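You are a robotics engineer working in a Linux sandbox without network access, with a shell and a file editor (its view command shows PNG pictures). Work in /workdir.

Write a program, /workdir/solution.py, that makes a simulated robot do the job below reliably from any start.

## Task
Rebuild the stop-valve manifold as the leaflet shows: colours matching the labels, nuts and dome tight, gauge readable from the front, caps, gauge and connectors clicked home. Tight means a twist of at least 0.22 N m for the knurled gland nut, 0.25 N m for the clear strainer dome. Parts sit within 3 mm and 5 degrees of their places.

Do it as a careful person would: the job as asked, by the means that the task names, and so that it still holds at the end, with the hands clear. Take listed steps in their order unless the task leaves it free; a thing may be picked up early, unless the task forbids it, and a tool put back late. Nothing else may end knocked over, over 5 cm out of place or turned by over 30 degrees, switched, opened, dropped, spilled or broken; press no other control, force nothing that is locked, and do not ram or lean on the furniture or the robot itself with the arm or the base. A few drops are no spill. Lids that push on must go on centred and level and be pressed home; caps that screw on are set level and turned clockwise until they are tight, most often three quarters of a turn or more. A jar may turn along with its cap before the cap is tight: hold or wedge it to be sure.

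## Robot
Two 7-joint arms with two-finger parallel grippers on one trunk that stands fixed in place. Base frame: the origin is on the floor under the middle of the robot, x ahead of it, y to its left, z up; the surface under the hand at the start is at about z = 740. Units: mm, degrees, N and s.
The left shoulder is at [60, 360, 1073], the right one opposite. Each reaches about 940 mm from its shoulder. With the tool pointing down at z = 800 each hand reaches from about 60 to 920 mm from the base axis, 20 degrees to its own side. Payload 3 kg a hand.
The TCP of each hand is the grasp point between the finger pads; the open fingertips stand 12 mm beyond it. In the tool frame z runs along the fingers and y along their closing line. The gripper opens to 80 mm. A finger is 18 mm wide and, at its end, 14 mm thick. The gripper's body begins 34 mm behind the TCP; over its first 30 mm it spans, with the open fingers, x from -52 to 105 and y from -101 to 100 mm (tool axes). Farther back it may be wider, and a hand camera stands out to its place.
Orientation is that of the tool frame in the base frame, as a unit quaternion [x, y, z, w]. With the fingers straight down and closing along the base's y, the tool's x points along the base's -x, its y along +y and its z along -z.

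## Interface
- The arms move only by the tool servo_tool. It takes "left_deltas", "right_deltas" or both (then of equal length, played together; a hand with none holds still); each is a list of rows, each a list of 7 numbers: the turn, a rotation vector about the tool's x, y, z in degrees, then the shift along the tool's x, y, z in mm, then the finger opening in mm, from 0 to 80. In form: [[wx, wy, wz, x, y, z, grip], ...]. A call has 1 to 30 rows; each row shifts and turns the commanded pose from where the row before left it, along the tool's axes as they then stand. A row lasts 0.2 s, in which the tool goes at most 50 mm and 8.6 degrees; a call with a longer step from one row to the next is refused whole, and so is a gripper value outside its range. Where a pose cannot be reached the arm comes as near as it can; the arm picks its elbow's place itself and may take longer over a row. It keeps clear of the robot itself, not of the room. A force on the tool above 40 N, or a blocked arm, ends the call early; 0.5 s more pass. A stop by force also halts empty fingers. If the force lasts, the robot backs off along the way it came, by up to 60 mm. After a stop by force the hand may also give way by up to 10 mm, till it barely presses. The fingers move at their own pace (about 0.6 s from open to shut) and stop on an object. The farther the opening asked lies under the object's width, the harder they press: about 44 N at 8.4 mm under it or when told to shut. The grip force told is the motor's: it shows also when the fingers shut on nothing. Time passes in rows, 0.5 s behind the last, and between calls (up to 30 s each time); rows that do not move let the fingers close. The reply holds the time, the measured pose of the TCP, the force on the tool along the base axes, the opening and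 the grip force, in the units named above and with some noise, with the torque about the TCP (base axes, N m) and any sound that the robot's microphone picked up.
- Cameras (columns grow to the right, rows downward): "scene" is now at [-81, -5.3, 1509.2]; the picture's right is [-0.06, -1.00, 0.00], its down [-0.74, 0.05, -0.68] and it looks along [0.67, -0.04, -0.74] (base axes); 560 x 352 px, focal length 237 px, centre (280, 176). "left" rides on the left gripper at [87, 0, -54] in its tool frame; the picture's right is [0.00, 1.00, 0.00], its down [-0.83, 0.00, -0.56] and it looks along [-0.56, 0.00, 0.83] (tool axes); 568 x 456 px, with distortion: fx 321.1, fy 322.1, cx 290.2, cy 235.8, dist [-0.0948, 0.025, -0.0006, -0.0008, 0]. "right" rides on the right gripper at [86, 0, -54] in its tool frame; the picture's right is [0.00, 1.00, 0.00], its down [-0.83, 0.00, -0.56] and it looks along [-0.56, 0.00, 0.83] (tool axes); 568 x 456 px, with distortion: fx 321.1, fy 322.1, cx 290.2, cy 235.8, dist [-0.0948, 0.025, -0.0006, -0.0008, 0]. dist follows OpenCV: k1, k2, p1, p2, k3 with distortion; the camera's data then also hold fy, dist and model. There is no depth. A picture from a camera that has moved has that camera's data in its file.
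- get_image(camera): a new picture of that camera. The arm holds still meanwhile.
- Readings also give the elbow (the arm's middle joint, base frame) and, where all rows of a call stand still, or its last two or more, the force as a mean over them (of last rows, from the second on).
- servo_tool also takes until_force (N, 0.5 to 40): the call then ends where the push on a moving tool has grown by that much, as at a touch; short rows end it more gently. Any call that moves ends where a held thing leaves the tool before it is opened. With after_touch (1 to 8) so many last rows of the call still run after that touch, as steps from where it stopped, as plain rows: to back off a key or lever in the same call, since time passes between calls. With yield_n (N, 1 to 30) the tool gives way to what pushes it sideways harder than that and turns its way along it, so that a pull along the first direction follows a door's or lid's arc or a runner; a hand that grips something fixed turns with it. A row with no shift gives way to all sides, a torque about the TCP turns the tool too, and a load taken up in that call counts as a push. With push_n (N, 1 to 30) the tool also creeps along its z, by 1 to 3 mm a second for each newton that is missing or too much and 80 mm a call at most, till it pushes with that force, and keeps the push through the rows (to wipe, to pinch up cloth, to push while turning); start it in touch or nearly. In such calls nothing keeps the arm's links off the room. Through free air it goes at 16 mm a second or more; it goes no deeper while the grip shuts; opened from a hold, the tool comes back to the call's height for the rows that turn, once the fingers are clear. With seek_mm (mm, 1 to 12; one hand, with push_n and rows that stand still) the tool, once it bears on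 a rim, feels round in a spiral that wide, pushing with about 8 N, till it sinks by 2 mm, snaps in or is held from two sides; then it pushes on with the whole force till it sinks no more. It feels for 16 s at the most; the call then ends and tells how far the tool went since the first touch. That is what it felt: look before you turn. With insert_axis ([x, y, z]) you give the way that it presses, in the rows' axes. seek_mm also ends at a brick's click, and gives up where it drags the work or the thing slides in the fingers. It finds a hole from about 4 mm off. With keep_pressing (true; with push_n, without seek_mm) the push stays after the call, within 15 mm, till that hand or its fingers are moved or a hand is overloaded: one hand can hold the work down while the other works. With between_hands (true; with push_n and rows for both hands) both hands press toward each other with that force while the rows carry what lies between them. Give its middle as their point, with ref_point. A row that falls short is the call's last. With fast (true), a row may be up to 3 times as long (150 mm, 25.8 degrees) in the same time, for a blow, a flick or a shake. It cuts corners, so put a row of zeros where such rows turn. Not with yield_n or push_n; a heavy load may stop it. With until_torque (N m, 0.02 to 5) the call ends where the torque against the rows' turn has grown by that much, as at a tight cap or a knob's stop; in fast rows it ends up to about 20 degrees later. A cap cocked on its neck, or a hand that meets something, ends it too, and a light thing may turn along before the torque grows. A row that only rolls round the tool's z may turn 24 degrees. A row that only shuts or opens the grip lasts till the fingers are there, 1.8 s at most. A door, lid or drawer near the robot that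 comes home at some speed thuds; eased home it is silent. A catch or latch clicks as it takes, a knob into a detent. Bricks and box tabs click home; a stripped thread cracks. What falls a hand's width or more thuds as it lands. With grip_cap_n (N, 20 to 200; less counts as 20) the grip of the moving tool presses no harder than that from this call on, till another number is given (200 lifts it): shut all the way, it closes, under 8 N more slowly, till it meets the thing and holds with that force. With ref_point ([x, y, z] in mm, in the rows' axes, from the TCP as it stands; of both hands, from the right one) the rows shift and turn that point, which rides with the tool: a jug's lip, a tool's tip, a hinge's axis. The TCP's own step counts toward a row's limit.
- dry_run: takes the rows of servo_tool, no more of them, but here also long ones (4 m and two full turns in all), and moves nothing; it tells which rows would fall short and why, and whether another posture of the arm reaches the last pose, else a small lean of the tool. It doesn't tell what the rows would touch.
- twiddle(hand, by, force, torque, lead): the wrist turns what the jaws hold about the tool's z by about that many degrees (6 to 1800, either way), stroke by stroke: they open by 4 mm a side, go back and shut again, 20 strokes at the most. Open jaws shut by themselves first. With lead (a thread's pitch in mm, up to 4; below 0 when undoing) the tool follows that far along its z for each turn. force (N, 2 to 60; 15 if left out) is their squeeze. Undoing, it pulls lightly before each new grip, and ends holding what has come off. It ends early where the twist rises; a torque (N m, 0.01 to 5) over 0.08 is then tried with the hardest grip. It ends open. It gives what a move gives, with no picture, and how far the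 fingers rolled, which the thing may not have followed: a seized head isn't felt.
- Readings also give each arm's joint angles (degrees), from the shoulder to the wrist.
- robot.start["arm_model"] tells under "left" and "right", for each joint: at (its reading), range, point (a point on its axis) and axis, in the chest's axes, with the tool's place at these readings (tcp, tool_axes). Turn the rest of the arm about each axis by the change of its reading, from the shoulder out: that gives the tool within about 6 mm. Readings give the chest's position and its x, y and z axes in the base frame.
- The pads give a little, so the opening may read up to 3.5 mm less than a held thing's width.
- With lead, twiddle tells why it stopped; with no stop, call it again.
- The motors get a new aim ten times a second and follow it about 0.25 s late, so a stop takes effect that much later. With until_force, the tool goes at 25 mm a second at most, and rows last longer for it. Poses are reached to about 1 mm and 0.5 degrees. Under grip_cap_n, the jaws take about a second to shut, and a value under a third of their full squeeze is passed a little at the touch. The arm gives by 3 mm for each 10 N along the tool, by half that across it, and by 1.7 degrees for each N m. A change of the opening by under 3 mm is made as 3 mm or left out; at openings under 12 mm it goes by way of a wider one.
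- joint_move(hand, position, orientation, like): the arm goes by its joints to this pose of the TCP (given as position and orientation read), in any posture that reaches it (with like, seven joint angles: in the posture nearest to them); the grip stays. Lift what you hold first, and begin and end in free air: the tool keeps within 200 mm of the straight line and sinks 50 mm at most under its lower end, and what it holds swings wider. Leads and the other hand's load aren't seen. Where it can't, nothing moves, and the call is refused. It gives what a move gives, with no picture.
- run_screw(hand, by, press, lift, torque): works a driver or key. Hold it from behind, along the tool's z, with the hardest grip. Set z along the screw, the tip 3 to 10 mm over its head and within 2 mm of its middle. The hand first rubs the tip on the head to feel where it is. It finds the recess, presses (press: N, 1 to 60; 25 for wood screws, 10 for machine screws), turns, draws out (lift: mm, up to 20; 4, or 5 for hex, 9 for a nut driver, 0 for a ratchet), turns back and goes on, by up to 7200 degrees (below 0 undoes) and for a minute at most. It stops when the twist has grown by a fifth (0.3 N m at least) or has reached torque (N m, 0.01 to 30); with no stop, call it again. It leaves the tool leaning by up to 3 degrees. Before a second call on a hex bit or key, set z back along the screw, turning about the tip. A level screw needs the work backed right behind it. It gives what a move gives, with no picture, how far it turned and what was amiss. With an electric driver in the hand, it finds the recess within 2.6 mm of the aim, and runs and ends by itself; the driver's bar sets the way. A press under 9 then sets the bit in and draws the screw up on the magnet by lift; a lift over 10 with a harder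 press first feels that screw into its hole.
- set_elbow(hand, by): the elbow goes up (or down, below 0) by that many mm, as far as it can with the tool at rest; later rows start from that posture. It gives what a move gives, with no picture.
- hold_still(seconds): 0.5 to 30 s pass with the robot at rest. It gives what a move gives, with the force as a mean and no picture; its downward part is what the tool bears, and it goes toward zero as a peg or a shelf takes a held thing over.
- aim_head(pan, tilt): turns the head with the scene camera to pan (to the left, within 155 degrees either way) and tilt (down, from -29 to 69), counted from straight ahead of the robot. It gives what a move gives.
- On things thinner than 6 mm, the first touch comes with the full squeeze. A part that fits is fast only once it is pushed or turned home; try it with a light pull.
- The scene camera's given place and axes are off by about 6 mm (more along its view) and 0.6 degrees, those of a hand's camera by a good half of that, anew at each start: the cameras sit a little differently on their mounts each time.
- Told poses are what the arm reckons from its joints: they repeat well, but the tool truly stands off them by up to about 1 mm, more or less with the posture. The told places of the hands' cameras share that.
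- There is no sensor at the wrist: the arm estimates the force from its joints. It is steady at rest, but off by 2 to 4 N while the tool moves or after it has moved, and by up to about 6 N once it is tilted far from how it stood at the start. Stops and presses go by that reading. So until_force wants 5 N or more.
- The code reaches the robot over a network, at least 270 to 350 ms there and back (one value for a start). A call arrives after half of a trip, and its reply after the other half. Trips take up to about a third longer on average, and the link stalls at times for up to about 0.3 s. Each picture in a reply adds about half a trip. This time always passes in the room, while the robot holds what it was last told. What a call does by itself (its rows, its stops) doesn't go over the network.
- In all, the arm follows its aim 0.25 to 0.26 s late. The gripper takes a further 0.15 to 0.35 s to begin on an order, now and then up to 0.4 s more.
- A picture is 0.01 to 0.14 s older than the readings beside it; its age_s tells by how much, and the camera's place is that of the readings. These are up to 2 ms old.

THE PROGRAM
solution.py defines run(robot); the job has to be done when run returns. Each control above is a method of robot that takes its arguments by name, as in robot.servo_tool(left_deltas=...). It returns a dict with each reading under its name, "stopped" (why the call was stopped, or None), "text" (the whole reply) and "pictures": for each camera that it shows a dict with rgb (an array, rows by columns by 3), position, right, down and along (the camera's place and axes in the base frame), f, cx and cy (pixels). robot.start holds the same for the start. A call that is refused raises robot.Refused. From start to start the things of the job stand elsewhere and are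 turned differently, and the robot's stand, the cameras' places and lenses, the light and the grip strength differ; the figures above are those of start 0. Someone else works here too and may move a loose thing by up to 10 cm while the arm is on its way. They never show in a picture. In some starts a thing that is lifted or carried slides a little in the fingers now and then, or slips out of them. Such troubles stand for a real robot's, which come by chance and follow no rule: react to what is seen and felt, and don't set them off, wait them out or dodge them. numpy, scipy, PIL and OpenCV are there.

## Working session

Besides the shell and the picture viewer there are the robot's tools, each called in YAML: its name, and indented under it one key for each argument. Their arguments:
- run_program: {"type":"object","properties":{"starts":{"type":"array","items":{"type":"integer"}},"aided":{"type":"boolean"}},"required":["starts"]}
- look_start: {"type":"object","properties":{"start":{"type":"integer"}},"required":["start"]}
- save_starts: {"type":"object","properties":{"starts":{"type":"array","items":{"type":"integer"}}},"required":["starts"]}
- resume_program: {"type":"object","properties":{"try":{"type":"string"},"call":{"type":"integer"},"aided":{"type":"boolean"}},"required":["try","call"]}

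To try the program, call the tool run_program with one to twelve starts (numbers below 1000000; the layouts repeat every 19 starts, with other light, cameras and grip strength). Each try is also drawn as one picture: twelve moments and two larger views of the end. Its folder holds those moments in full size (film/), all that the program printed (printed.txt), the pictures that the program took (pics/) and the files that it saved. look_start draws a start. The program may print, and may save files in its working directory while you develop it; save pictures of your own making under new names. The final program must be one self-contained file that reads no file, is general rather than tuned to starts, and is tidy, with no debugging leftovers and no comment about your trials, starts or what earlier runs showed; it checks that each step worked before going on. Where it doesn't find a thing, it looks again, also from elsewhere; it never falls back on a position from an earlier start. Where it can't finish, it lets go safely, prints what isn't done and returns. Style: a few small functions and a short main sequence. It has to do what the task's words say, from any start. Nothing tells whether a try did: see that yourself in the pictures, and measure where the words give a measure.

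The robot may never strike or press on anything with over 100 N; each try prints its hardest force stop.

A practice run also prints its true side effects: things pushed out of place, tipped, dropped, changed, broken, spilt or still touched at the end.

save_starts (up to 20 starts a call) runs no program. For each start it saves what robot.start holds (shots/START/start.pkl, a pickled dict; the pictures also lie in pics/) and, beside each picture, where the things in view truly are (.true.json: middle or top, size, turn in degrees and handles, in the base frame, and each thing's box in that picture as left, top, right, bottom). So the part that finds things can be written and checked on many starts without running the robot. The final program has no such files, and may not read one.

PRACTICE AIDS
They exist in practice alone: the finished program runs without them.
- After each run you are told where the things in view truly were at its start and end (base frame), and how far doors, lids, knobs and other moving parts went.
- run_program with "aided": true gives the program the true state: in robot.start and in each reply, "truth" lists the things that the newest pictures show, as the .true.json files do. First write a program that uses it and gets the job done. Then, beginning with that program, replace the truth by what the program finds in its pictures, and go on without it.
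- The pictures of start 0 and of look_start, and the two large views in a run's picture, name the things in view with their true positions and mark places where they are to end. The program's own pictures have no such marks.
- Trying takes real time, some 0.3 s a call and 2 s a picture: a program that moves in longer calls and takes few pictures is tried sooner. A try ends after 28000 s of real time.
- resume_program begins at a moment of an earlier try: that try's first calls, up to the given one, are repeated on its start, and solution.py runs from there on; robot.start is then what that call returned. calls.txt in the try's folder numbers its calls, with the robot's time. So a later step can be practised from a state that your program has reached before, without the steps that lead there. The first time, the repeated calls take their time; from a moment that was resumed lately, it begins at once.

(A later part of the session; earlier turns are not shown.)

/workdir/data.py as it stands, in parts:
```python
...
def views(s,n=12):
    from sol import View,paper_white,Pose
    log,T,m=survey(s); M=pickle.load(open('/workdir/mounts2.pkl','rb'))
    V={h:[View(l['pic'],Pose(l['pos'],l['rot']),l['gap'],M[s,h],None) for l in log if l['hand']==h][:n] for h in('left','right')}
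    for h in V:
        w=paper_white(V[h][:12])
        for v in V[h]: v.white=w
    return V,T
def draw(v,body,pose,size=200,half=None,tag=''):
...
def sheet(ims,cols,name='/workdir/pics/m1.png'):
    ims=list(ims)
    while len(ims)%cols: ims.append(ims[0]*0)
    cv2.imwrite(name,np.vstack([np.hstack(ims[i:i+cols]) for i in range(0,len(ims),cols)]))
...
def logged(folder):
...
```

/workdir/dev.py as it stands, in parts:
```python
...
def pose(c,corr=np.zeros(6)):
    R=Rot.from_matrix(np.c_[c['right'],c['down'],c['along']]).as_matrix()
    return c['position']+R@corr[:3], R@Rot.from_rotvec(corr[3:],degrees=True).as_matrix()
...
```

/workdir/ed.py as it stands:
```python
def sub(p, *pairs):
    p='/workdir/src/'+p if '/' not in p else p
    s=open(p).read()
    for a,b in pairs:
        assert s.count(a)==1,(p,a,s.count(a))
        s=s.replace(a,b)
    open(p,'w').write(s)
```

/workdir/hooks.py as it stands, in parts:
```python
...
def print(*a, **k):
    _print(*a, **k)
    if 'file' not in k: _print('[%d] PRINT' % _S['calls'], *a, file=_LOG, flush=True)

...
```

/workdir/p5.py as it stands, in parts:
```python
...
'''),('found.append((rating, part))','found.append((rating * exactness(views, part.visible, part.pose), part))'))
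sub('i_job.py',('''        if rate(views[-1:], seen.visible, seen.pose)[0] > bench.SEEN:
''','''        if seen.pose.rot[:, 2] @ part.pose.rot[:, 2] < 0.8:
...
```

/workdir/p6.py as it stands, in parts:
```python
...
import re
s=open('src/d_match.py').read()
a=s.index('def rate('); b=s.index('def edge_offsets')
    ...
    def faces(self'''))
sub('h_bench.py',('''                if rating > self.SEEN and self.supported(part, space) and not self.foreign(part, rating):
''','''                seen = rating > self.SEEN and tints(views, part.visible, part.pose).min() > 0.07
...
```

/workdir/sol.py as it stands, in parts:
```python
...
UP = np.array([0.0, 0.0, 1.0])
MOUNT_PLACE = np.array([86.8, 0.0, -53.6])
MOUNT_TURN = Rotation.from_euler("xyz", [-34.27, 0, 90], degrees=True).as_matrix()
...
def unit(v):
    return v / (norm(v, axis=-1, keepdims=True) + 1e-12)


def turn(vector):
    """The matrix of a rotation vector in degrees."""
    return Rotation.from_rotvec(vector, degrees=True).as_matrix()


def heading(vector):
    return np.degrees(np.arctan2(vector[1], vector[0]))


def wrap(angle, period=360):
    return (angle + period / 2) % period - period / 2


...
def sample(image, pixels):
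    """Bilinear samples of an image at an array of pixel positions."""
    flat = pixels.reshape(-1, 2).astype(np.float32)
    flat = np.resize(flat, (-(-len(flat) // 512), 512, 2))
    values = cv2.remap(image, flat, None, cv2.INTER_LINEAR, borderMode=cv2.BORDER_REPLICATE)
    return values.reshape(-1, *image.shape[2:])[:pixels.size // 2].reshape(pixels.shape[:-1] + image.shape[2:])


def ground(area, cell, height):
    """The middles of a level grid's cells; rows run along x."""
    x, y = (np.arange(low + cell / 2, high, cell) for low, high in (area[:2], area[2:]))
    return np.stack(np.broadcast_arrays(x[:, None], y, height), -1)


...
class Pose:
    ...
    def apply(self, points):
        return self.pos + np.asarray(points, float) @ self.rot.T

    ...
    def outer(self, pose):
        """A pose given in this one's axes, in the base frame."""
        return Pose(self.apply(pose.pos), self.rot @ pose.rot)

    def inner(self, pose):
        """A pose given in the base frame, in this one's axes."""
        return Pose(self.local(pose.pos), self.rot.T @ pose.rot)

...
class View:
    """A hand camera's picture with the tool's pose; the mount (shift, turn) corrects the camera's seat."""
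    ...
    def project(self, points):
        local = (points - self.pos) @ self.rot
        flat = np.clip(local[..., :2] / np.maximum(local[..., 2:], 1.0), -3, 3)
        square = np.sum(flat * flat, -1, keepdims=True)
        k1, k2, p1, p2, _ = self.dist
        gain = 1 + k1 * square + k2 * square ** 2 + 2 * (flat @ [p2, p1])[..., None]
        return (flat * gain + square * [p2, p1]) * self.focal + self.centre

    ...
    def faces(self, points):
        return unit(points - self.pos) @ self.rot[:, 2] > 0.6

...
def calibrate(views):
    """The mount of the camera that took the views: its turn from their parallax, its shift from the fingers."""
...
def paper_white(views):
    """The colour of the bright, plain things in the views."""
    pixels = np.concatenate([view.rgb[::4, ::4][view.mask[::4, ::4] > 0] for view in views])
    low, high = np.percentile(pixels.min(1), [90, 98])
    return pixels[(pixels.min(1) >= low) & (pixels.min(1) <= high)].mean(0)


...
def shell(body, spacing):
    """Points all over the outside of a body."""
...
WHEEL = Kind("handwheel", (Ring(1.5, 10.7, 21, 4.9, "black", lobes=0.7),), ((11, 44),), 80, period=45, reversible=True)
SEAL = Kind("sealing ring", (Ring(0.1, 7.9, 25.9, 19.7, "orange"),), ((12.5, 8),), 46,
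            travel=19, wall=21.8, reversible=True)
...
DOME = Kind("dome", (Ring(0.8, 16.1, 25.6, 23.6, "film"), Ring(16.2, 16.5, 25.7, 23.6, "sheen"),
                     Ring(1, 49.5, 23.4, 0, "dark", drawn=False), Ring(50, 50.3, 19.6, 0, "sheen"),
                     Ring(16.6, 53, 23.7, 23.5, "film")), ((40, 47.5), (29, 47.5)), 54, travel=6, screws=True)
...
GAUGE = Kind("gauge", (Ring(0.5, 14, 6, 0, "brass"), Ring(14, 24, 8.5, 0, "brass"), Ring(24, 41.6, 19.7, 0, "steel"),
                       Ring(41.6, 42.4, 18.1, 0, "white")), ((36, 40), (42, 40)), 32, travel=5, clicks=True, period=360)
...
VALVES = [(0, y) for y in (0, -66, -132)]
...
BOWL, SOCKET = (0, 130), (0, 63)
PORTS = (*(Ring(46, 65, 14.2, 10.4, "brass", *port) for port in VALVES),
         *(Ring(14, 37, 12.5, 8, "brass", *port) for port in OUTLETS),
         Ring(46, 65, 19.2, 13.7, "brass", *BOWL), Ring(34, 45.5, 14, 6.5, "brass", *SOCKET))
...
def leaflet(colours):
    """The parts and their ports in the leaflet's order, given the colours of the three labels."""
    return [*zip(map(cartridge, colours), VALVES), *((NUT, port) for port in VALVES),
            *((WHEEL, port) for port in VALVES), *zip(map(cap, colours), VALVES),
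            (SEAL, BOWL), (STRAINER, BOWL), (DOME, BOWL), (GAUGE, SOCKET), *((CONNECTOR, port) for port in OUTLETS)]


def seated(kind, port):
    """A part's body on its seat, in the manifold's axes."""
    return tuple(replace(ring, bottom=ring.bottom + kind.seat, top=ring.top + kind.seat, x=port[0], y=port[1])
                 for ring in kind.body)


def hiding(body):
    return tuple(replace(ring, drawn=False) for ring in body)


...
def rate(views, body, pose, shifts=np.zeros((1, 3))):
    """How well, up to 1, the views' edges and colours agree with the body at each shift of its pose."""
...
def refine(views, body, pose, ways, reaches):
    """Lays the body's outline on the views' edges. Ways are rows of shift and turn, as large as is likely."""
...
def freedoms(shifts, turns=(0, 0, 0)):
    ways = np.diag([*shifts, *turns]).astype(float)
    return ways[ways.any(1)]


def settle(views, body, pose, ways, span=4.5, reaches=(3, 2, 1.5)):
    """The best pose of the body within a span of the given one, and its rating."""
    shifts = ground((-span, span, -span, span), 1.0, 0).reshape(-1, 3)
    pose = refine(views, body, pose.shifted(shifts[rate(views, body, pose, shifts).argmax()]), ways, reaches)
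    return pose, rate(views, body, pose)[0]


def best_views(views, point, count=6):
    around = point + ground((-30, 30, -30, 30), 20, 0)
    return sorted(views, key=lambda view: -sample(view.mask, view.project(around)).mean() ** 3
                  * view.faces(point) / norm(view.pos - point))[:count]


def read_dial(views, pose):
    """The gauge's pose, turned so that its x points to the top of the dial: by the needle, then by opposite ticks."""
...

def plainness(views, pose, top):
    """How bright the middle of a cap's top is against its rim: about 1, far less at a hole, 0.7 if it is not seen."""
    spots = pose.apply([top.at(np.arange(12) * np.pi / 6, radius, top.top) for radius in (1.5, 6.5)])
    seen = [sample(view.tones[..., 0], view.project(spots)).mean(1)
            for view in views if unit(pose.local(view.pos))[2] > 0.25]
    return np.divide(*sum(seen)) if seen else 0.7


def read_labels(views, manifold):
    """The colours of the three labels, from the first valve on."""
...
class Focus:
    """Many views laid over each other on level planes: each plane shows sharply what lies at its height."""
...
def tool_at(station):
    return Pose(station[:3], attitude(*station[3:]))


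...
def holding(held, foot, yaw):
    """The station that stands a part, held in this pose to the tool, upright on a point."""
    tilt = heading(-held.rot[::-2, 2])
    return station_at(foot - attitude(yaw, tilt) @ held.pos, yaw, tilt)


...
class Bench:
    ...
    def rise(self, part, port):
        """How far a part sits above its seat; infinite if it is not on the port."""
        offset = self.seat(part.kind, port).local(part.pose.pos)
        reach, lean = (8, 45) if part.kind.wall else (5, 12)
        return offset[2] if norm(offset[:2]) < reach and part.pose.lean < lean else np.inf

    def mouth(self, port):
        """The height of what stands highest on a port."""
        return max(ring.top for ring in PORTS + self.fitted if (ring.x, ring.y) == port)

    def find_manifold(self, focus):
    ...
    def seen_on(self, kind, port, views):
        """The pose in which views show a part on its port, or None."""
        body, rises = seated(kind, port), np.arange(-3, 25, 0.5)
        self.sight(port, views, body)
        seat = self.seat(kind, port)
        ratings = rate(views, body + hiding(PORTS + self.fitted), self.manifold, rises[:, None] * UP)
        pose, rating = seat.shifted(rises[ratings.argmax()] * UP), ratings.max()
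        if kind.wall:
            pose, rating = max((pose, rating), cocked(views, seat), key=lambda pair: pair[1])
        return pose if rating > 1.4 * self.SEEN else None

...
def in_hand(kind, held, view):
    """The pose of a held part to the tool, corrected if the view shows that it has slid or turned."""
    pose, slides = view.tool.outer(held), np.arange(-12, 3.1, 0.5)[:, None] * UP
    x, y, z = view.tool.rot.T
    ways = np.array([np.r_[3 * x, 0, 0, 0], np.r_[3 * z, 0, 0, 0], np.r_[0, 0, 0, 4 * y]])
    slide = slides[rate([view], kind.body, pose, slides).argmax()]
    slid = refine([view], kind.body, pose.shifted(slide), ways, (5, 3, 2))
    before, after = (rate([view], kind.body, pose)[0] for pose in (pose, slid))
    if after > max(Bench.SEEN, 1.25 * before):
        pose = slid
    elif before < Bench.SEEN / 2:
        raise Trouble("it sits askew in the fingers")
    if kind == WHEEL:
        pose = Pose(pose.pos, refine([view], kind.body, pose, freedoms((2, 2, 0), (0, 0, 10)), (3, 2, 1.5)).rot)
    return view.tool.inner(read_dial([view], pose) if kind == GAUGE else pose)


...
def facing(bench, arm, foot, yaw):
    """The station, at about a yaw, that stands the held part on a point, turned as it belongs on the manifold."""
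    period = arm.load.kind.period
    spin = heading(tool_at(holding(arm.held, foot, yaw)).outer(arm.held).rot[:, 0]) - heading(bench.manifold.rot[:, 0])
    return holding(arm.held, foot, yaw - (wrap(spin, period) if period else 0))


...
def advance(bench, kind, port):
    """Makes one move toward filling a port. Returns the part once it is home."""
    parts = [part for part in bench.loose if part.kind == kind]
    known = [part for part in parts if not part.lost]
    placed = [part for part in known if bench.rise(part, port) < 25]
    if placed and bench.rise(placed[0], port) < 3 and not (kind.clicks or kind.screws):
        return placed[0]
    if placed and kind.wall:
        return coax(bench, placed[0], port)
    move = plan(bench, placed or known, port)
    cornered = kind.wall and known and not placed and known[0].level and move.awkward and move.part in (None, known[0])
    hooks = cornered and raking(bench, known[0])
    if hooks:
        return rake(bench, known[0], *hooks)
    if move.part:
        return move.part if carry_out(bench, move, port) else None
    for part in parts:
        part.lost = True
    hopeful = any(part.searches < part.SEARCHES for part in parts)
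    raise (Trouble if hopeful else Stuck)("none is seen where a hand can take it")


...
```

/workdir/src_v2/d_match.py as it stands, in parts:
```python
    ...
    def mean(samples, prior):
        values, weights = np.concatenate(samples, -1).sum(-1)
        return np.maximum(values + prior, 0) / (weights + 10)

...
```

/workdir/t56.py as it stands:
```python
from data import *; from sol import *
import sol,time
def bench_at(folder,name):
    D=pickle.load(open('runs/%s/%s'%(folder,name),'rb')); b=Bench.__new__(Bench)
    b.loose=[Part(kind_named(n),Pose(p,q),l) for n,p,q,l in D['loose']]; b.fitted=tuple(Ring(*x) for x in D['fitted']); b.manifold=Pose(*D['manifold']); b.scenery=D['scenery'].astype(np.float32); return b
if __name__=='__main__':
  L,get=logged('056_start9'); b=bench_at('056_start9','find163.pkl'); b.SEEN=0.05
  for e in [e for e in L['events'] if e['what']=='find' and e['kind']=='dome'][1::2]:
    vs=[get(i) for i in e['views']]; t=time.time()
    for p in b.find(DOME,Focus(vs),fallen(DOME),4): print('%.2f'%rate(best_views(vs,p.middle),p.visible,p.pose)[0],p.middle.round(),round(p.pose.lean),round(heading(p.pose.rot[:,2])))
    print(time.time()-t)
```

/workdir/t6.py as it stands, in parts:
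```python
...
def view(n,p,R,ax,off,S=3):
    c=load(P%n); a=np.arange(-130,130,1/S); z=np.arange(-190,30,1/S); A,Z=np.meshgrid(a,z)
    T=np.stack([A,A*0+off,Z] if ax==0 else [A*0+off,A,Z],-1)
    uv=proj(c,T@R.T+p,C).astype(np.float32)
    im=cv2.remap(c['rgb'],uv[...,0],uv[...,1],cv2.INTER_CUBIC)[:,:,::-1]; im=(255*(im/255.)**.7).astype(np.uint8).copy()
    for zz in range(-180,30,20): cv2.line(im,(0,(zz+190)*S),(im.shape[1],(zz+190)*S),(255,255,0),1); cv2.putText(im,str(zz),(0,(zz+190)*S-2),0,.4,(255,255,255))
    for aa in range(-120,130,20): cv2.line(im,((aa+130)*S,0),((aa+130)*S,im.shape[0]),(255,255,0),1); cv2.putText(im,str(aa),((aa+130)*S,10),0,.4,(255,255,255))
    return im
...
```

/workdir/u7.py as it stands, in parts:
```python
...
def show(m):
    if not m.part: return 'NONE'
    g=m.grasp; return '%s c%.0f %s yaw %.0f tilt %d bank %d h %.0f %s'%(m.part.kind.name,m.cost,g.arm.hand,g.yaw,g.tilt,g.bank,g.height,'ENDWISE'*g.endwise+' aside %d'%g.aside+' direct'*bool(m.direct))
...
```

```bash
cd /workdir && ls runs/085_start321/pics | tail -6; cat runs/085_start321/pics/645_right.json; cat data.py
```

```text
640_right.json
640_right.png
645_right.json
645_right.png
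647_right.json
647_right.png
{"position": [529.0, -255.5, 943.6], "right": [-0.7076, 0.7066, -0.0053], "down": [0.581, 0.586, 0.5648], "along": [0.4023, 0.3966, -0.8252], "f": 321.1, "cx": 290.2, "cy": 235.8, "fy": 322.1, "dist": [-0.0948, 0.025, -0.0006, -0.0008, 0], "model": "radial", "age_s": 0.04}import glob,pickle,json,re,numpy as np,cv2
def folder(s): return [d for d in glob.glob('/workdir/runs/01[012]_start*') if d.endswith('start%d'%s)][0]
def survey(s):
    d=folder(s); S=pickle.load(open(d+'/survey.pkl','rb'))
    fs=[f for f in sorted(glob.glob(d+'/pics/*.png')) if not f.split('/')[-1].startswith('000') and 'scene' not in f]
    assert len(fs)==len(S['log'])
    T={}
    for f,l in zip(fs,S['log']):
        l['pic']['rgb']=cv2.imread(f)[:,:,::-1].copy(); l['file']=f
        for t in l['truth']: T[(t['name'],tuple(t['centre']))]=t
    for t in S['scene_truth']: T[(t['name'],tuple(t['centre']))]=t
    return S['log'],list(T.values()),S['model']
def views(s,n=12):
    from sol import View,paper_white,Pose
    log,T,m=survey(s); M=pickle.load(open('/workdir/mounts2.pkl','rb'))
    V={h:[View(l['pic'],Pose(l['pos'],l['rot']),l['gap'],M[s,h],None) for l in log if l['hand']==h][:n] for h in('left','right')}
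    for h in V:
        w=paper_white(V[h][:12])
        for v in V[h]: v.white=w
    return V,T
def draw(v,body,pose,size=200,half=None,tag=''):
    import sol
    pts,px,n=sol.edge_pixels(v,body,pose); c=(px.min(0)+px.max(0))/2; r=half or int(np.ptp(px,axis=0).max()/2*1.25+4)
    k=size/(2*r); A=np.array([[-k,0,size/2+k*c[0]],[0,-k,size/2+k*c[1]]])
    im=cv2.warpAffine((255*(v.rgb[:,:,::-1]/255)**.75).astype(np.uint8),A,(size,size),flags=cv2.INTER_CUBIC)
    ok=sol.sample(v.mask,px)>.99
    for p,o in zip(px@A[:,:2].T+A[:,2],ok): cv2.circle(im,(int(p[0]*8),int(p[1]*8)),6,(0,255,0) if o else (255,0,255),-1,cv2.LINE_AA,3)
    cv2.putText(im,tag,(2,11),0,.38,(0,255,255))
    return im
def sheet(ims,cols,name='/workdir/pics/m1.png'):
    ims=list(ims)
    while len(ims)%cols: ims.append(ims[0]*0)
    cv2.imwrite(name,np.vstack([np.hstack(ims[i:i+cols]) for i in range(0,len(ims),cols)]))
def body_of(n):
    import sol
    c=n.split()[0]
    return sol.cartridge_body(c) if 'cartridge' in n else sol.cap_body(c) if 'cap' in n else sol.NUT if 'nut' in n else sol.WHEEL if 'wheel' in n else sol.SEAL if 'ring' in n else sol.CONNECTOR if 'conn' in n else sol.STRAINER if 'gauze' in n else sol.DOME if 'dome' in n else sol.GAUGE
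def run13():
    from sol import View,Pose
    L=pickle.load(open('/workdir/runs/013_start11/log.pkl','rb')); M=pickle.load(open('/workdir/mounts2.pkl','rb'))
    fs=[f for f in sorted(glob.glob('/workdir/runs/013_start11/pics/*.png')) if not f.split('/')[-1].startswith('000')]
    V,T=views(11); out=[]
    for l,f in zip(L,fs):
        l['pic']['rgb']=cv2.imread(f)[:,:,::-1].copy()
        out.append(View(l['pic'],Pose(l['pos'],l['rot']),l['gap'],M[11,l['hand']],V[l['hand']][0].white))
    return out,L
def logged(folder):
    import sol
    L=pickle.load(open('/workdir/runs/'+folder+'/views.pkl','rb'))
    fs=[f for f in sorted(glob.glob('/workdir/runs/'+folder+'/pics/*.png'),key=lambda f:int(f.split('/')[-1].split('_')[0])) if not f.split('/')[-1].startswith('000')]
    assert len(fs)==len(L['views']),(len(fs),len(L['views']))
    last={l['hand']:l for l in L['views']}
    def get(i):
        l=L['views'][i]; pic=dict(l['pic'],rgb=cv2.imread(fs[i])[:,:,::-1].copy())
        v=sol.View(pic,sol.Pose(*l['tool']),l['gap'],last[l['hand']]['mount'],last[l['hand']]['white']); v.truth=l['truth']; v.number=i
        return v
    return L,get
def kind_named(name):
    import sol
    return {k.name:k for k,_ in sol.leaflet(('red','blue','green'))}[name]
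def true_pose(truths,kind,near):
    import sol
    c=[t for t in truths if kind.name.split()[-1] in t['name'] and not('dome' in t['name'] and kind.name=='strainer') and 'thumb' not in t['name']]
    if not c: return None
    t=min(c,key=lambda t:np.linalg.norm(t['centre'][:2]-near[:2]))
    if np.linalg.norm(t['centre'][:2]-near[:2])>8: return None
    return sol.Pose(np.array([*t['centre'][:2],t['foot_top_z'][0]],float)),t
```

```bash
cd /workdir && cat > measure.py <<'E'
"""measure.py glob... : heights of dome, gauge, caps and the dial's turn, from the last pictures of clean runs"""
from data import *; from sol import *
import sys
np.set_printoptions(precision=1,suppress=True,linewidth=200)
def load(f):
    p=json.load(open(f[:-3]+'json')); p['rgb']=cv2.imread(f)[:,:,::-1].copy()
    R=np.array([p['right'],p['down'],p['along']]).T; rot=R@MOUNT_TURN.T
    v=View(p,Pose(np.array(p['position'])-rot@MOUNT_PLACE,rot),80.,np.zeros(6),None); v.hand=f.split('_')[-1][:-4]; return v
def views_of(d):
    fs=[g for g in sorted(glob.glob(d+'/pics/*.png'),key=lambda f:int(f.split('/')[-1].split('_')[0])) if not g.split('/')[-1].startswith('000')]
    first=[load(f) for f in fs[:24]]; cal={}
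    for h in('left','right'):
        vs=[v for v in first if v.hand==h]; cal[h]=calibrate(vs),paper_white(vs)
        for v in vs: v.white=cal[h][1]
    def get(i,gap=12.):
        v=load(fs[i]); v.gap=gap; v.white=cal[v.hand][1]; v.seat(cal[v.hand][0]); v.name=fs[i].split('/')[-1]; return v
    b=Bench.__new__(Bench); b.fitted=(); b.find_manifold(Focus(first))
    return b,get,len(fs),first
if __name__=='__main__':
  for d in sorted(sum((glob.glob('/workdir/runs/'+a) for a in sys.argv[1:]),[])):
    b,get,n,first=views_of(d); steps=leaflet(read_labels(first,b.manifold)); late=[get(i) for i in range(n-15,n)]; out=[]
    allp=sum((seated(k,p) for k,p in steps[:16]),())
    for kind,port in steps[9:12]+steps[14:16]:
        seat=b.seat(kind,port); vs=best_views(late,seat.apply(kind.middle),5); body=seated(kind,port)
        others=hiding(PORTS+tuple(r for r in allp if r not in body and r.colour!='dark'))
        rises=np.arange(-4,12,.25); r=rate(vs,body+others,b.manifold,rises[:,None]*UP)
        s='%s %+.1f (%.2f)'%(kind.name,rises[r.argmax()],r.max())
        if kind==GAUGE: s+=' dial %+.1f'%wrap(heading(read_dial(vs,settle(vs,kind.body,seat,freedoms((2,2,0)),2.5)[0]).rot[:,0])-heading(seat.rot[:,0]))
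        out.append(s)
    print(d.split('/')[-1],'|',', '.join(out),flush=True)
E
python3 measure.py '085_*' '086_*'
```

```text
085_start321 | red cap +0.2 (0.57), blue cap +1.8 (0.54), green cap +0.5 (0.35), dome +0.8 (0.23), gauge +0.0 (0.40) dial +2.0
085_start322 | red cap +0.5 (0.34), blue cap +3.0 (0.41), green cap +2.2 (0.30), dome +2.2 (0.19), gauge -1.2 (0.46) dial +0.0
085_start323 | red cap +3.5 (0.21), blue cap +10.5 (0.21), green cap -1.5 (0.21), dome +1.0 (0.22), gauge -1.5 (0.33) dial +0.0
085_start324 | red cap +2.0 (0.43), blue cap +1.2 (0.40), green cap +3.0 (0.48), dome +1.8 (0.30), gauge +2.0 (0.30) dial -176.0
085_start325 | red cap -0.8 (0.38), blue cap +0.8 (0.43), green cap +0.5 (0.60), dome +0.5 (0.30), gauge +1.2 (0.45) dial +0.5
086_start326 | red cap +0.0 (0.25), blue cap -0.2 (0.53), green cap -0.2 (0.45), dome +0.8 (0.22), gauge +0.8 (0.43) dial +0.0
086_start327 | red cap +1.2 (0.58), blue cap +5.2 (0.32), green cap +0.2 (0.28), dome +1.0 (0.22), gauge +1.2 (0.46) dial +0.0
086_start328 | red cap +0.5 (0.61), blue cap +1.5 (0.61), green cap +1.5 (0.51), dome +3.8 (0.25), gauge +1.2 (0.36) dial +0.0
086_start329 | red cap -0.8 (0.27), blue cap +8.8 (0.27), green cap +3.2 (0.19), dome +1.2 (0.24), gauge -0.2 (0.37) dial +0.0
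086_start330 | red cap -0.2 (0.62), blue cap +1.2 (0.39), green cap +0.2 (0.54), dome +0.8 (0.26), gauge +1.0 (0.41) dial -3.0
```

```bash
cd /workdir && cat > measure2.py <<'E'
from measure import *
ims=[]; doms=[]
for d in sorted(sum((glob.glob('/workdir/runs/'+a) for a in sys.argv[1:]),[])):
    b,get,n,first=views_of(d); steps=leaflet(read_labels(first,b.manifold)); late=[get(i) for i in range(n-15,n)]; s=d.split('start')[-1]
    seat=b.seat(GAUGE,SOCKET)
    def plumbness(v,p): return unit(v.pos-p)[2]*v.faces(p)*sample(v.mask,v.project(p+ground((-20,20,-20,20),10,0))).mean()**4
    cands=sorted(late,key=lambda v:-plumbness(v,seat.apply(42*UP)))[:6]
    v,(pose,r)=max(((v,settle([v],GAUGE.body,seat,freedoms((3,3,0)),3.5)) for v in cands),key=lambda t:t[1][1])
    g=ground((-24,24,-24,24),48/240,42.4)[::-1,::-1]
    im=sample(v.rgb,v.project(pose.apply(g)))[:,:,::-1]; im=(255*(im/255)**.7).astype(np.uint8).copy()
    dial=wrap(heading(read_dial([v],pose).rot[:,0])-heading(seat.rot[:,0]))
    cv2.putText(im,'%s %+.1f r%.2f'%(s,dial,r),(2,14),0,.5,(0,0,255)); ims.append(im)
    seat=b.seat(DOME,BOWL); body=seated(SEAL,BOWL)
    cands=sorted(late,key=lambda v:-v.faces(seat.apply(25*UP))*sample(v.mask,v.project(seat.apply(shell(DOME.body,8)))).mean()**6*(1.2-unit(v.pos-seat.pos)[2])/norm(v.pos-seat.pos))[:1]
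    v=cands[0]; doms.append(draw(v,DOME.body,seat,240,tag=s))
k=5; rows=[]
for i in range(0,len(ims),k): rows+=ims[i:i+k]+doms[i:i+k]
sheet(rows,k)
E
python3 measure2.py '085_*' '086_*'
```

```text
Traceback (most recent call last):
  File "/workdir/measure2.py", line 14, in <module>
    cands=sorted(late,key=lambda v:-v.faces(seat.apply(25*UP))*sample(v.mask,v.project(seat.apply(shell(DOME.body,8)))).mean()**6*(1.2-unit(v.pos-seat.pos)[2])/norm(v.pos-seat.pos))[:1]
          ~~~~~~^^^^^^^^^^^^^^^^^^^^^^^^^^^^^^^^^^^^^^^^^^^^^^^^^^^^^^^^^^^^^^^^^^^^^^^^^^^^^^^^^^^^^^^^^^^^^^^^^^^^^^^^^^^^^^^^^^^^^^^^^^^^^^^^^^^^^^^^^^^^^^^^^^^^^^^^^^^^^^^^^^^^^
  File "/workdir/measure2.py", line 14, in <lambda>
    cands=sorted(late,key=lambda v:-v.faces(seat.apply(25*UP))*sample(v.mask,v.project(seat.apply(shell(DOME.body,8)))).mean()**6*(1.2-unit(v.pos-seat.pos)[2])/norm(v.pos-seat.pos))[:1]
                                   ^^^^^^^^^^^^^^^^^^^^^^^^^^^
TypeError: The numpy boolean negative, the `-` operator, is not supported, use the `~` operator or the logical_not function instead.
```

View /workdir/pics/m1.png

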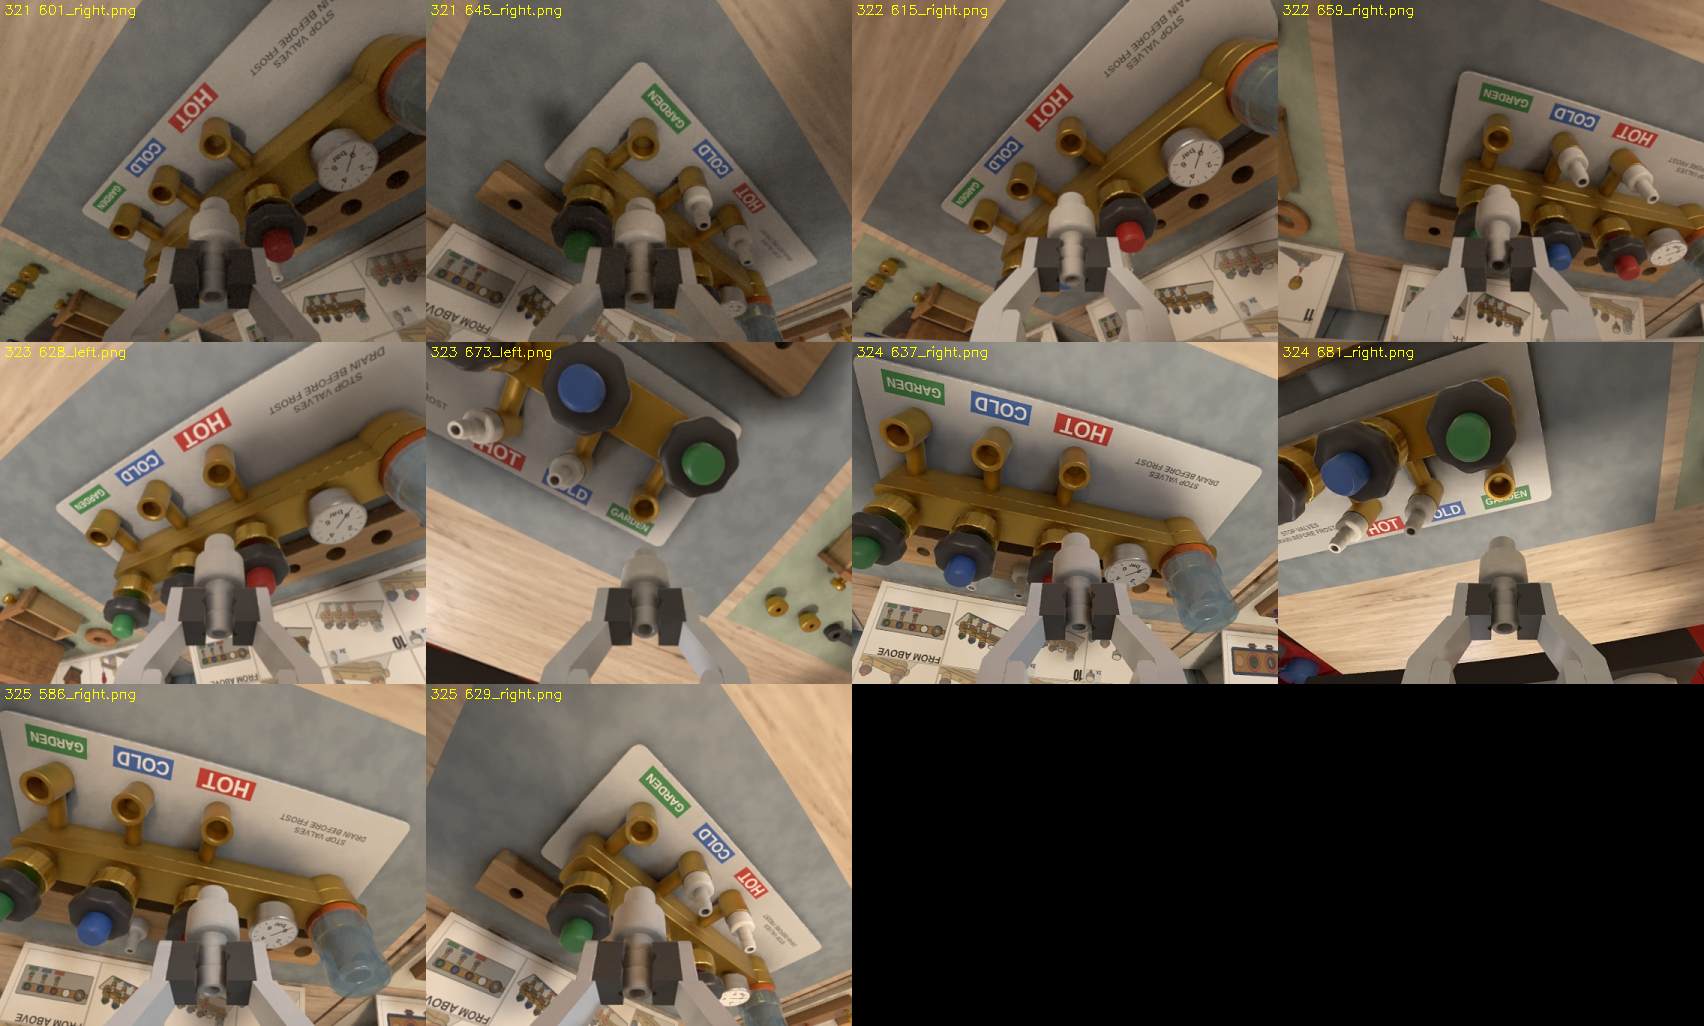

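```bash
cd /workdir && sed -i 's/key=lambda v:-v.faces(seat/key=lambda v:-1.0*v.faces(seat/' measure2.py && python3 measure2.py '085_*' '086_*' && cp pics/m1.png pics/m2.png
```

```text
(no output)
```

View /workdir/pics/m2.png

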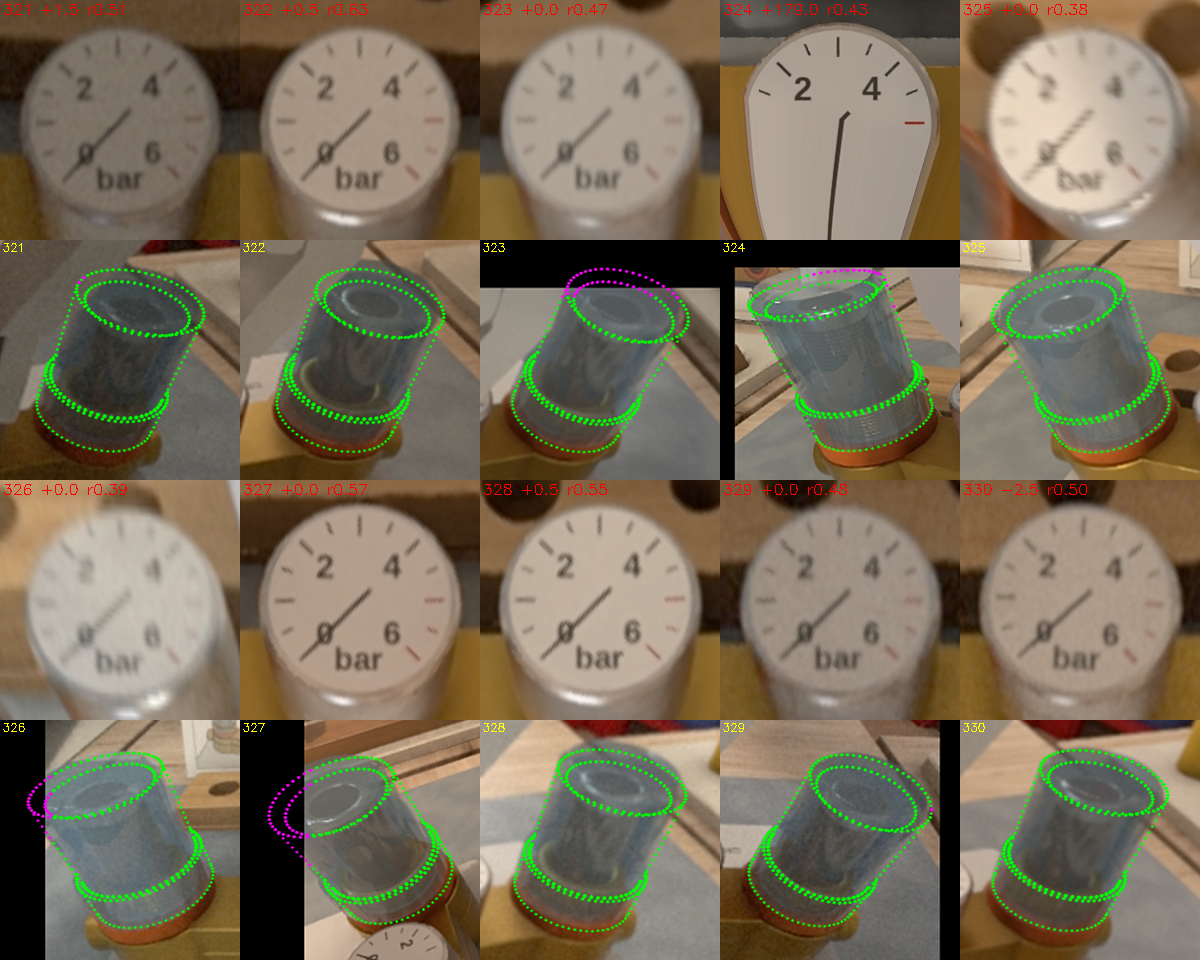

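```bash
cd /workdir && cat > u29.py <<'E'
from measure import *
d='/workdir/runs/086_start330'; b,get,n,first=views_of(d); seat=b.seat(WHEEL,VALVES[0]); print(n,seat.pos,heading(seat.rot[:,0]))
for i in range(54,n):
    v=get(i,80.)
    print(i,v.name,v.tool.pos.round(),end=' | ') if i<100 else None
E
python3 u29.py
```

```text
152 [651.   38.4 819. ] 0.12552134594574405
54 254_left.png [730. 273. 762.] | 55 262_left.png [714. 206. 917.] | 56 264_left.png [713. 207. 917.] | 57 266_left.png [714. 208. 917.] | 58 268_left.png [715. 207. 918.] | 59 270_left.png [715. 207. 917.] | 60 275_left.png [719. 301. 866.] | 61 277_left.png [719. 298. 799.] | 62 279_left.png [718. 298. 758.] | 63 292_right.png [ 408. -110.  917.] | 64 295_right.png [ 410. -110.  917.] | 65 299_right.png [ 411. -111.  917.] | 66 302_right.png [ 412. -110.  919.] | 67 305_right.png [ 411. -110.  915.] | 68 311_right.png [402. -99. 875.] | 69 313_right.png [402. -99. 808.] | 70 315_right.png [403. -99. 766.] | 71 330_right.png [391. -30. 917.] | 72 332_right.png [391. -32. 918.] | 73 334_right.png [390. -32. 918.] | 74 336_right.png [389. -31. 918.] | 75 339_right.png [389. -30. 917.] | 76 342_right.png [390. -30. 866.] | 77 344_right.png [389. -30. 796.] | 78 346_right.png [389. -30. 755.] | 79 350_right.png [650. -95. 926.] | 80 352_right.png [650. -94. 883.] | 81 394_right.png [ 582. -192.  866.] | 82 396_right.png [ 582. -193.  796.] | 83 398_right.png [ 582. -192.  755.] | 84 402_right.png [650.  37. 925.] | 85 404_right.png [650.  37. 882.] | 86 411_right.png [649.  38. 890.] | 87 414_right.png [453.  80. 865.] | 88 416_right.png [453.  79. 796.] | 89 418_right.png [453.  79. 754.] | 90 422_right.png [650. -29. 924.] | 91 424_right.png [650. -27. 883.] | 92 430_right.png [650. -29. 889.] | 93 433_right.png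 [ 672. -230.  864.] | 94 436_right.png [ 674. -230.  796.] | 95 438_right.png [ 673. -228.  754.] | 96 442_right.png [651. -93. 924.] | 97 444_right.png [651. -94. 882.] | 98 450_right.png [651. -94. 889.] | 99 453_right.png [505.  11. 865.] | 
```

```bash
cd /workdir && cat > u30.py <<'E'
from measure import *
d='/workdir/runs/086_start330'; b,get,n,first=views_of(d); seat=b.seat(WHEEL,VALVES[0]); ims=[]
for i in (81,82,83,84,85,86,90,91,92):
    v=get(i,55.); im=v.rgb[:,:,::-1].copy(); im=(255*(im/255)**.7).astype(np.uint8); im=cv2.resize(im,(426,342),interpolation=cv2.INTER_AREA)
    yaw=heading(-v.tool.rot[:,0]); cv2.putText(im,'%d yaw %.1f'%(i,yaw),(4,14),0,.5,(0,255,255)); ims.append(im)
    if i in (86,90,91,92):
        best=max((settle([v],WHEEL.body,Pose(seat.pos,turn([0,0,a])),freedoms((3,3,0),(0,0,10)),2.5) for a in (0,15,30)),key=lambda p:p[1]); print(i,heading(best[0].rot[:,0]),best[1])
    if i in (81,82,83):
        best=max((settle([v],WHEEL.body,Pose(np.array([583,-192,740.]),turn([0,0,a])),freedoms((3,3,0),(0,0,10)),2.5) for a in (0,15,30)),key=lambda p:p[1]); print(i,heading(best[0].rot[:,0]),best[1])
    if i in (84,85):
        best=max((settle([v],WHEEL.body,Pose(v.tool.apply((0,0,14.5)),turn([0,0,a])),freedoms((3,3,0),(0,0,10)),2.5) for a in (0,15,30)),key=lambda p:p[1]); print(i,heading(best[0].rot[:,0]),best[1])
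sheet(ims,3)
E
python3 u30.py
```

```text
81 0.6050105381893013 0.5362391053236444
82 0.7173630737129641 0.4398251003639922
83 -0.5049103345496988 0.38182620776318654
84 0.7743317641842401 0.4273858841194097
85 -0.11007245090586104 0.47948500893201346
86 8.001045430711155 0.5414201233779522
90 10.268949119228699 0.5006198847074984
91 8.597234727975826 0.4201895279651749
92 8.90074688950415 0.5230184788304715
```

View /workdir/pics/m1.png

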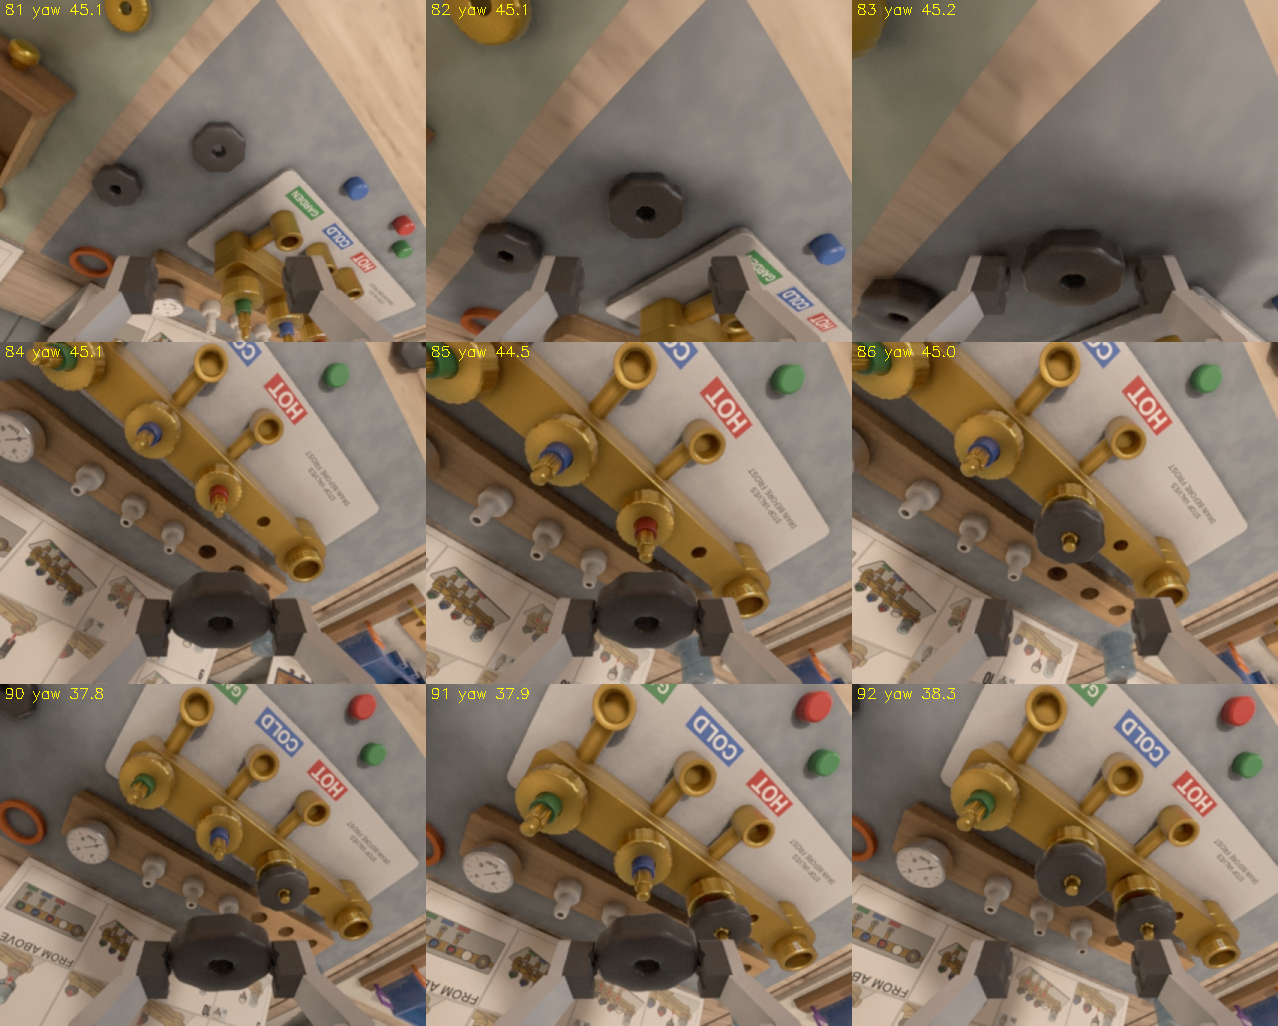

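```bash
cd /workdir && grep -h -A6 "PLAN handwheel" runs/0[5-8]*/log.txt | grep " held " | sed 's/.*gap \([0-9.]*\).*/\1/' | sort -n | uniq -c | tr '\n' ';'; cat > u31.py <<'E'
from t56 import *
import sys
from multiprocessing import Pool
cv2.setNumThreads(1)
def one(f):
    try: L,get=logged(f)
    except Exception: return []
    out=[]
    for e in L['events']:
        if e['what']=='inspect' and e['kind']=='handwheel' and len(e['views'])==1:
            v=get(e['views'][0]); m=Pose(*e['pose']); seat=m.outer(Pose(np.array([*e['port'],WHEEL.seat])))
            a=refine([v],WHEEL.body,seat,freedoms((2,2,0),(0,0,10)),(3,2,1.5))
            T=[t for t in v.truth if 'wheel' in t['name'] and norm(t['centre'][:2]-seat.pos[:2])<5]
            out.append((f,v.number,wrap(heading(a.rot[:,0])-heading(m.rot[:,0]),45),wrap(T[0]['yaw']-heading(m.rot[:,0]),45) if T else np.nan,rate([v],WHEEL.body,seat)[0],rate([v],WHEEL.body,a)[0]))
    return out
fs=[f[5:-10] for f in sorted(glob.glob('runs/0[4-8]*/views.pkl'))]
with Pool(2) as p: R=sum(p.map(one,fs),[])
A=np.array([r[2:] for r in R]); print(len(R),'measured abs pct',np.percentile(np.abs(A[:,0]),[50,90,97,100]).round(1)); k=~np.isnan(A[:,1]); print(k.sum(),'true abs',np.percentile(np.abs(A[k,1]),[50,90,97,100]).round(1),'err',np.percentile(np.abs(A[k,0]-A[k,1]),[50,90,97,100]).round(1))
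for r in R:
    if abs(r[2])>2.5 or abs(r[3])>2.5: print(r[0],r[1],'meas %.1f true %.1f r %.2f %.2f'%r[2:])
E
python3 u31.py
```

```text
      2 42.3;      4 42.4;     14 42.5;     24 42.6;      8 42.7;     29 42.8;     44 42.9;     27 43.0;      4 43.1;      8 43.2;169 measured abs pct [0.4 1.4 2.7 8. ]
115 true abs [0.4 0.9 2.5 7.8] err [0.5 1.1 1.5 2.8]
049_start17 80 meas 3.4 true 2.7 r 0.49 0.48
056_start12 75 meas -2.8 true 0.0 r 0.41 0.46
059_start211 62 meas -7.0 true -7.8 r 0.45 0.46
059_start214 71 meas 6.4 true 7.2 r 0.46 0.52
060_start215 76 meas -2.0 true -3.0 r 0.34 0.35
068_start306 70 meas -8.0 true nan r 0.37 0.45
068_start308 78 meas -2.7 true nan r 0.44 0.48
```

```bash
cd /workdir && rm -rf src_086 && cp -r src src_086 && cp sol.py sol_086.py && python3 - <<'E'
from ed import sub
sub('d_match.py',
 ('''def plainness(views, pose, top):''','''def read_turn(views, kind, pose):
    """The pose of an upright part, turned about its axis as its lobes or its dial show."""
    if kind == WHEEL:
        return Pose(pose.pos, refine(views, kind.body, pose, freedoms((2, 2, 0), (0, 0, 10)), (3, 2, 1.5)).rot)
    return read_dial(views, pose) if kind == GAUGE else pose


def plainness(views, pose, top):'''))
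sub('i_job.py',
 ('''    if kind == WHEEL:
        pose = Pose(pose.pos, refine([view], kind.body, pose, freedoms((2, 2, 0), (0, 0, 10)), (3, 2, 1.5)).rot)
    return view.tool.inner(read_dial([view], pose) if kind == GAUGE else pose)
''','''    return view.tool.inner(read_turn([view], kind, pose))
'''),
 ('''    period = arm.load.kind.period
    spin = heading(tool_at(holding(arm.held, foot, yaw)).outer(arm.held).rot[:, 0]) - heading(bench.manifold.rot[:, 0])
    return holding(arm.held, foot, yaw - (wrap(spin, period) if period else 0))
''','''    pose = tool_at(holding(arm.held, foot, yaw)).outer(arm.held)
    return holding(arm.held, foot, yaw - bench.spin(arm.load.kind, pose))
'''),
 ('''    if placed and bench.rise(placed[0], port) < 3 and not (kind.clicks or kind.screws):
''','''    if placed and bench.sits(placed[0], port) and not (kind.clicks or kind.screws):
'''))
sub('h_bench.py',
 ('''    def mouth(self, port):''','''    def spin(self, kind, pose):
        """How far an upright part is turned from how it belongs on the manifold; zero if it is round."""
        return wrap(heading(pose.rot[:, 0]) - heading(self.manifold.rot[:, 0]), kind.period) if kind.period else 0

    def sits(self, part, port):
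        return self.rise(part, port) < 3 and abs(self.spin(part.kind, part.pose)) < 4

    def mouth(self, port):'''),
 ('''        return pose if rating > 1.4 * self.SEEN else None''','''        return read_turn(views, kind, pose) if rating > 1.4 * self.SEEN else None'''))
E
./dev.sh; awk 'length>120' sol.py; diff sol_086.py sol.py
```

```text
built
569a570,576
> def read_turn(views, kind, pose):
>     """The pose of an upright part, turned about its axis as its lobes or its dial show."""
>     if kind == WHEEL:
>         return Pose(pose.pos, refine(views, kind.body, pose, freedoms((2, 2, 0), (0, 0, 10)), (3, 2, 1.5)).rot)
>     return read_dial(views, pose) if kind == GAUGE else pose
> 
> 
1343a1351,1357
>     def spin(self, kind, pose):
>         """How far an upright part is turned from how it belongs on the manifold; zero if it is round."""
>         return wrap(heading(pose.rot[:, 0]) - heading(self.manifold.rot[:, 0]), kind.period) if kind.period else 0
> 
>     def sits(self, part, port):
>         return self.rise(part, port) < 3 and abs(self.spin(part.kind, part.pose)) < 4
> 
1379c1393
<         return pose if rating > 1.4 * self.SEEN else None
---
>         return read_turn(views, kind, pose) if rating > 1.4 * self.SEEN else None
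1504,1506c1518
<     if kind == WHEEL:
<         pose = Pose(pose.pos, refine([view], kind.body, pose, freedoms((2, 2, 0), (0, 0, 10)), (3, 2, 1.5)).rot)
<     return view.tool.inner(read_dial([view], pose) if kind == GAUGE else pose)
---
>     return view.tool.inner(read_turn([view], kind, pose))
1524,1526c1536,1537
<     period = arm.load.kind.period
<     spin = heading(tool_at(holding(arm.held, foot, yaw)).outer(arm.held).rot[:, 0]) - heading(bench.manifold.rot[:, 0])
<     return holding(arm.held, foot, yaw - (wrap(spin, period) if period else 0))
---
>     pose = tool_at(holding(arm.held, foot, yaw)).outer(arm.held)
>     return holding(arm.held, foot, yaw - bench.spin(arm.load.kind, pose))
1691c1702
<     if placed and bench.rise(placed[0], port) < 3 and not (kind.clicks or kind.screws):
---
>     if placed and bench.sits(placed[0], port) and not (kind.clicks or kind.screws):
```

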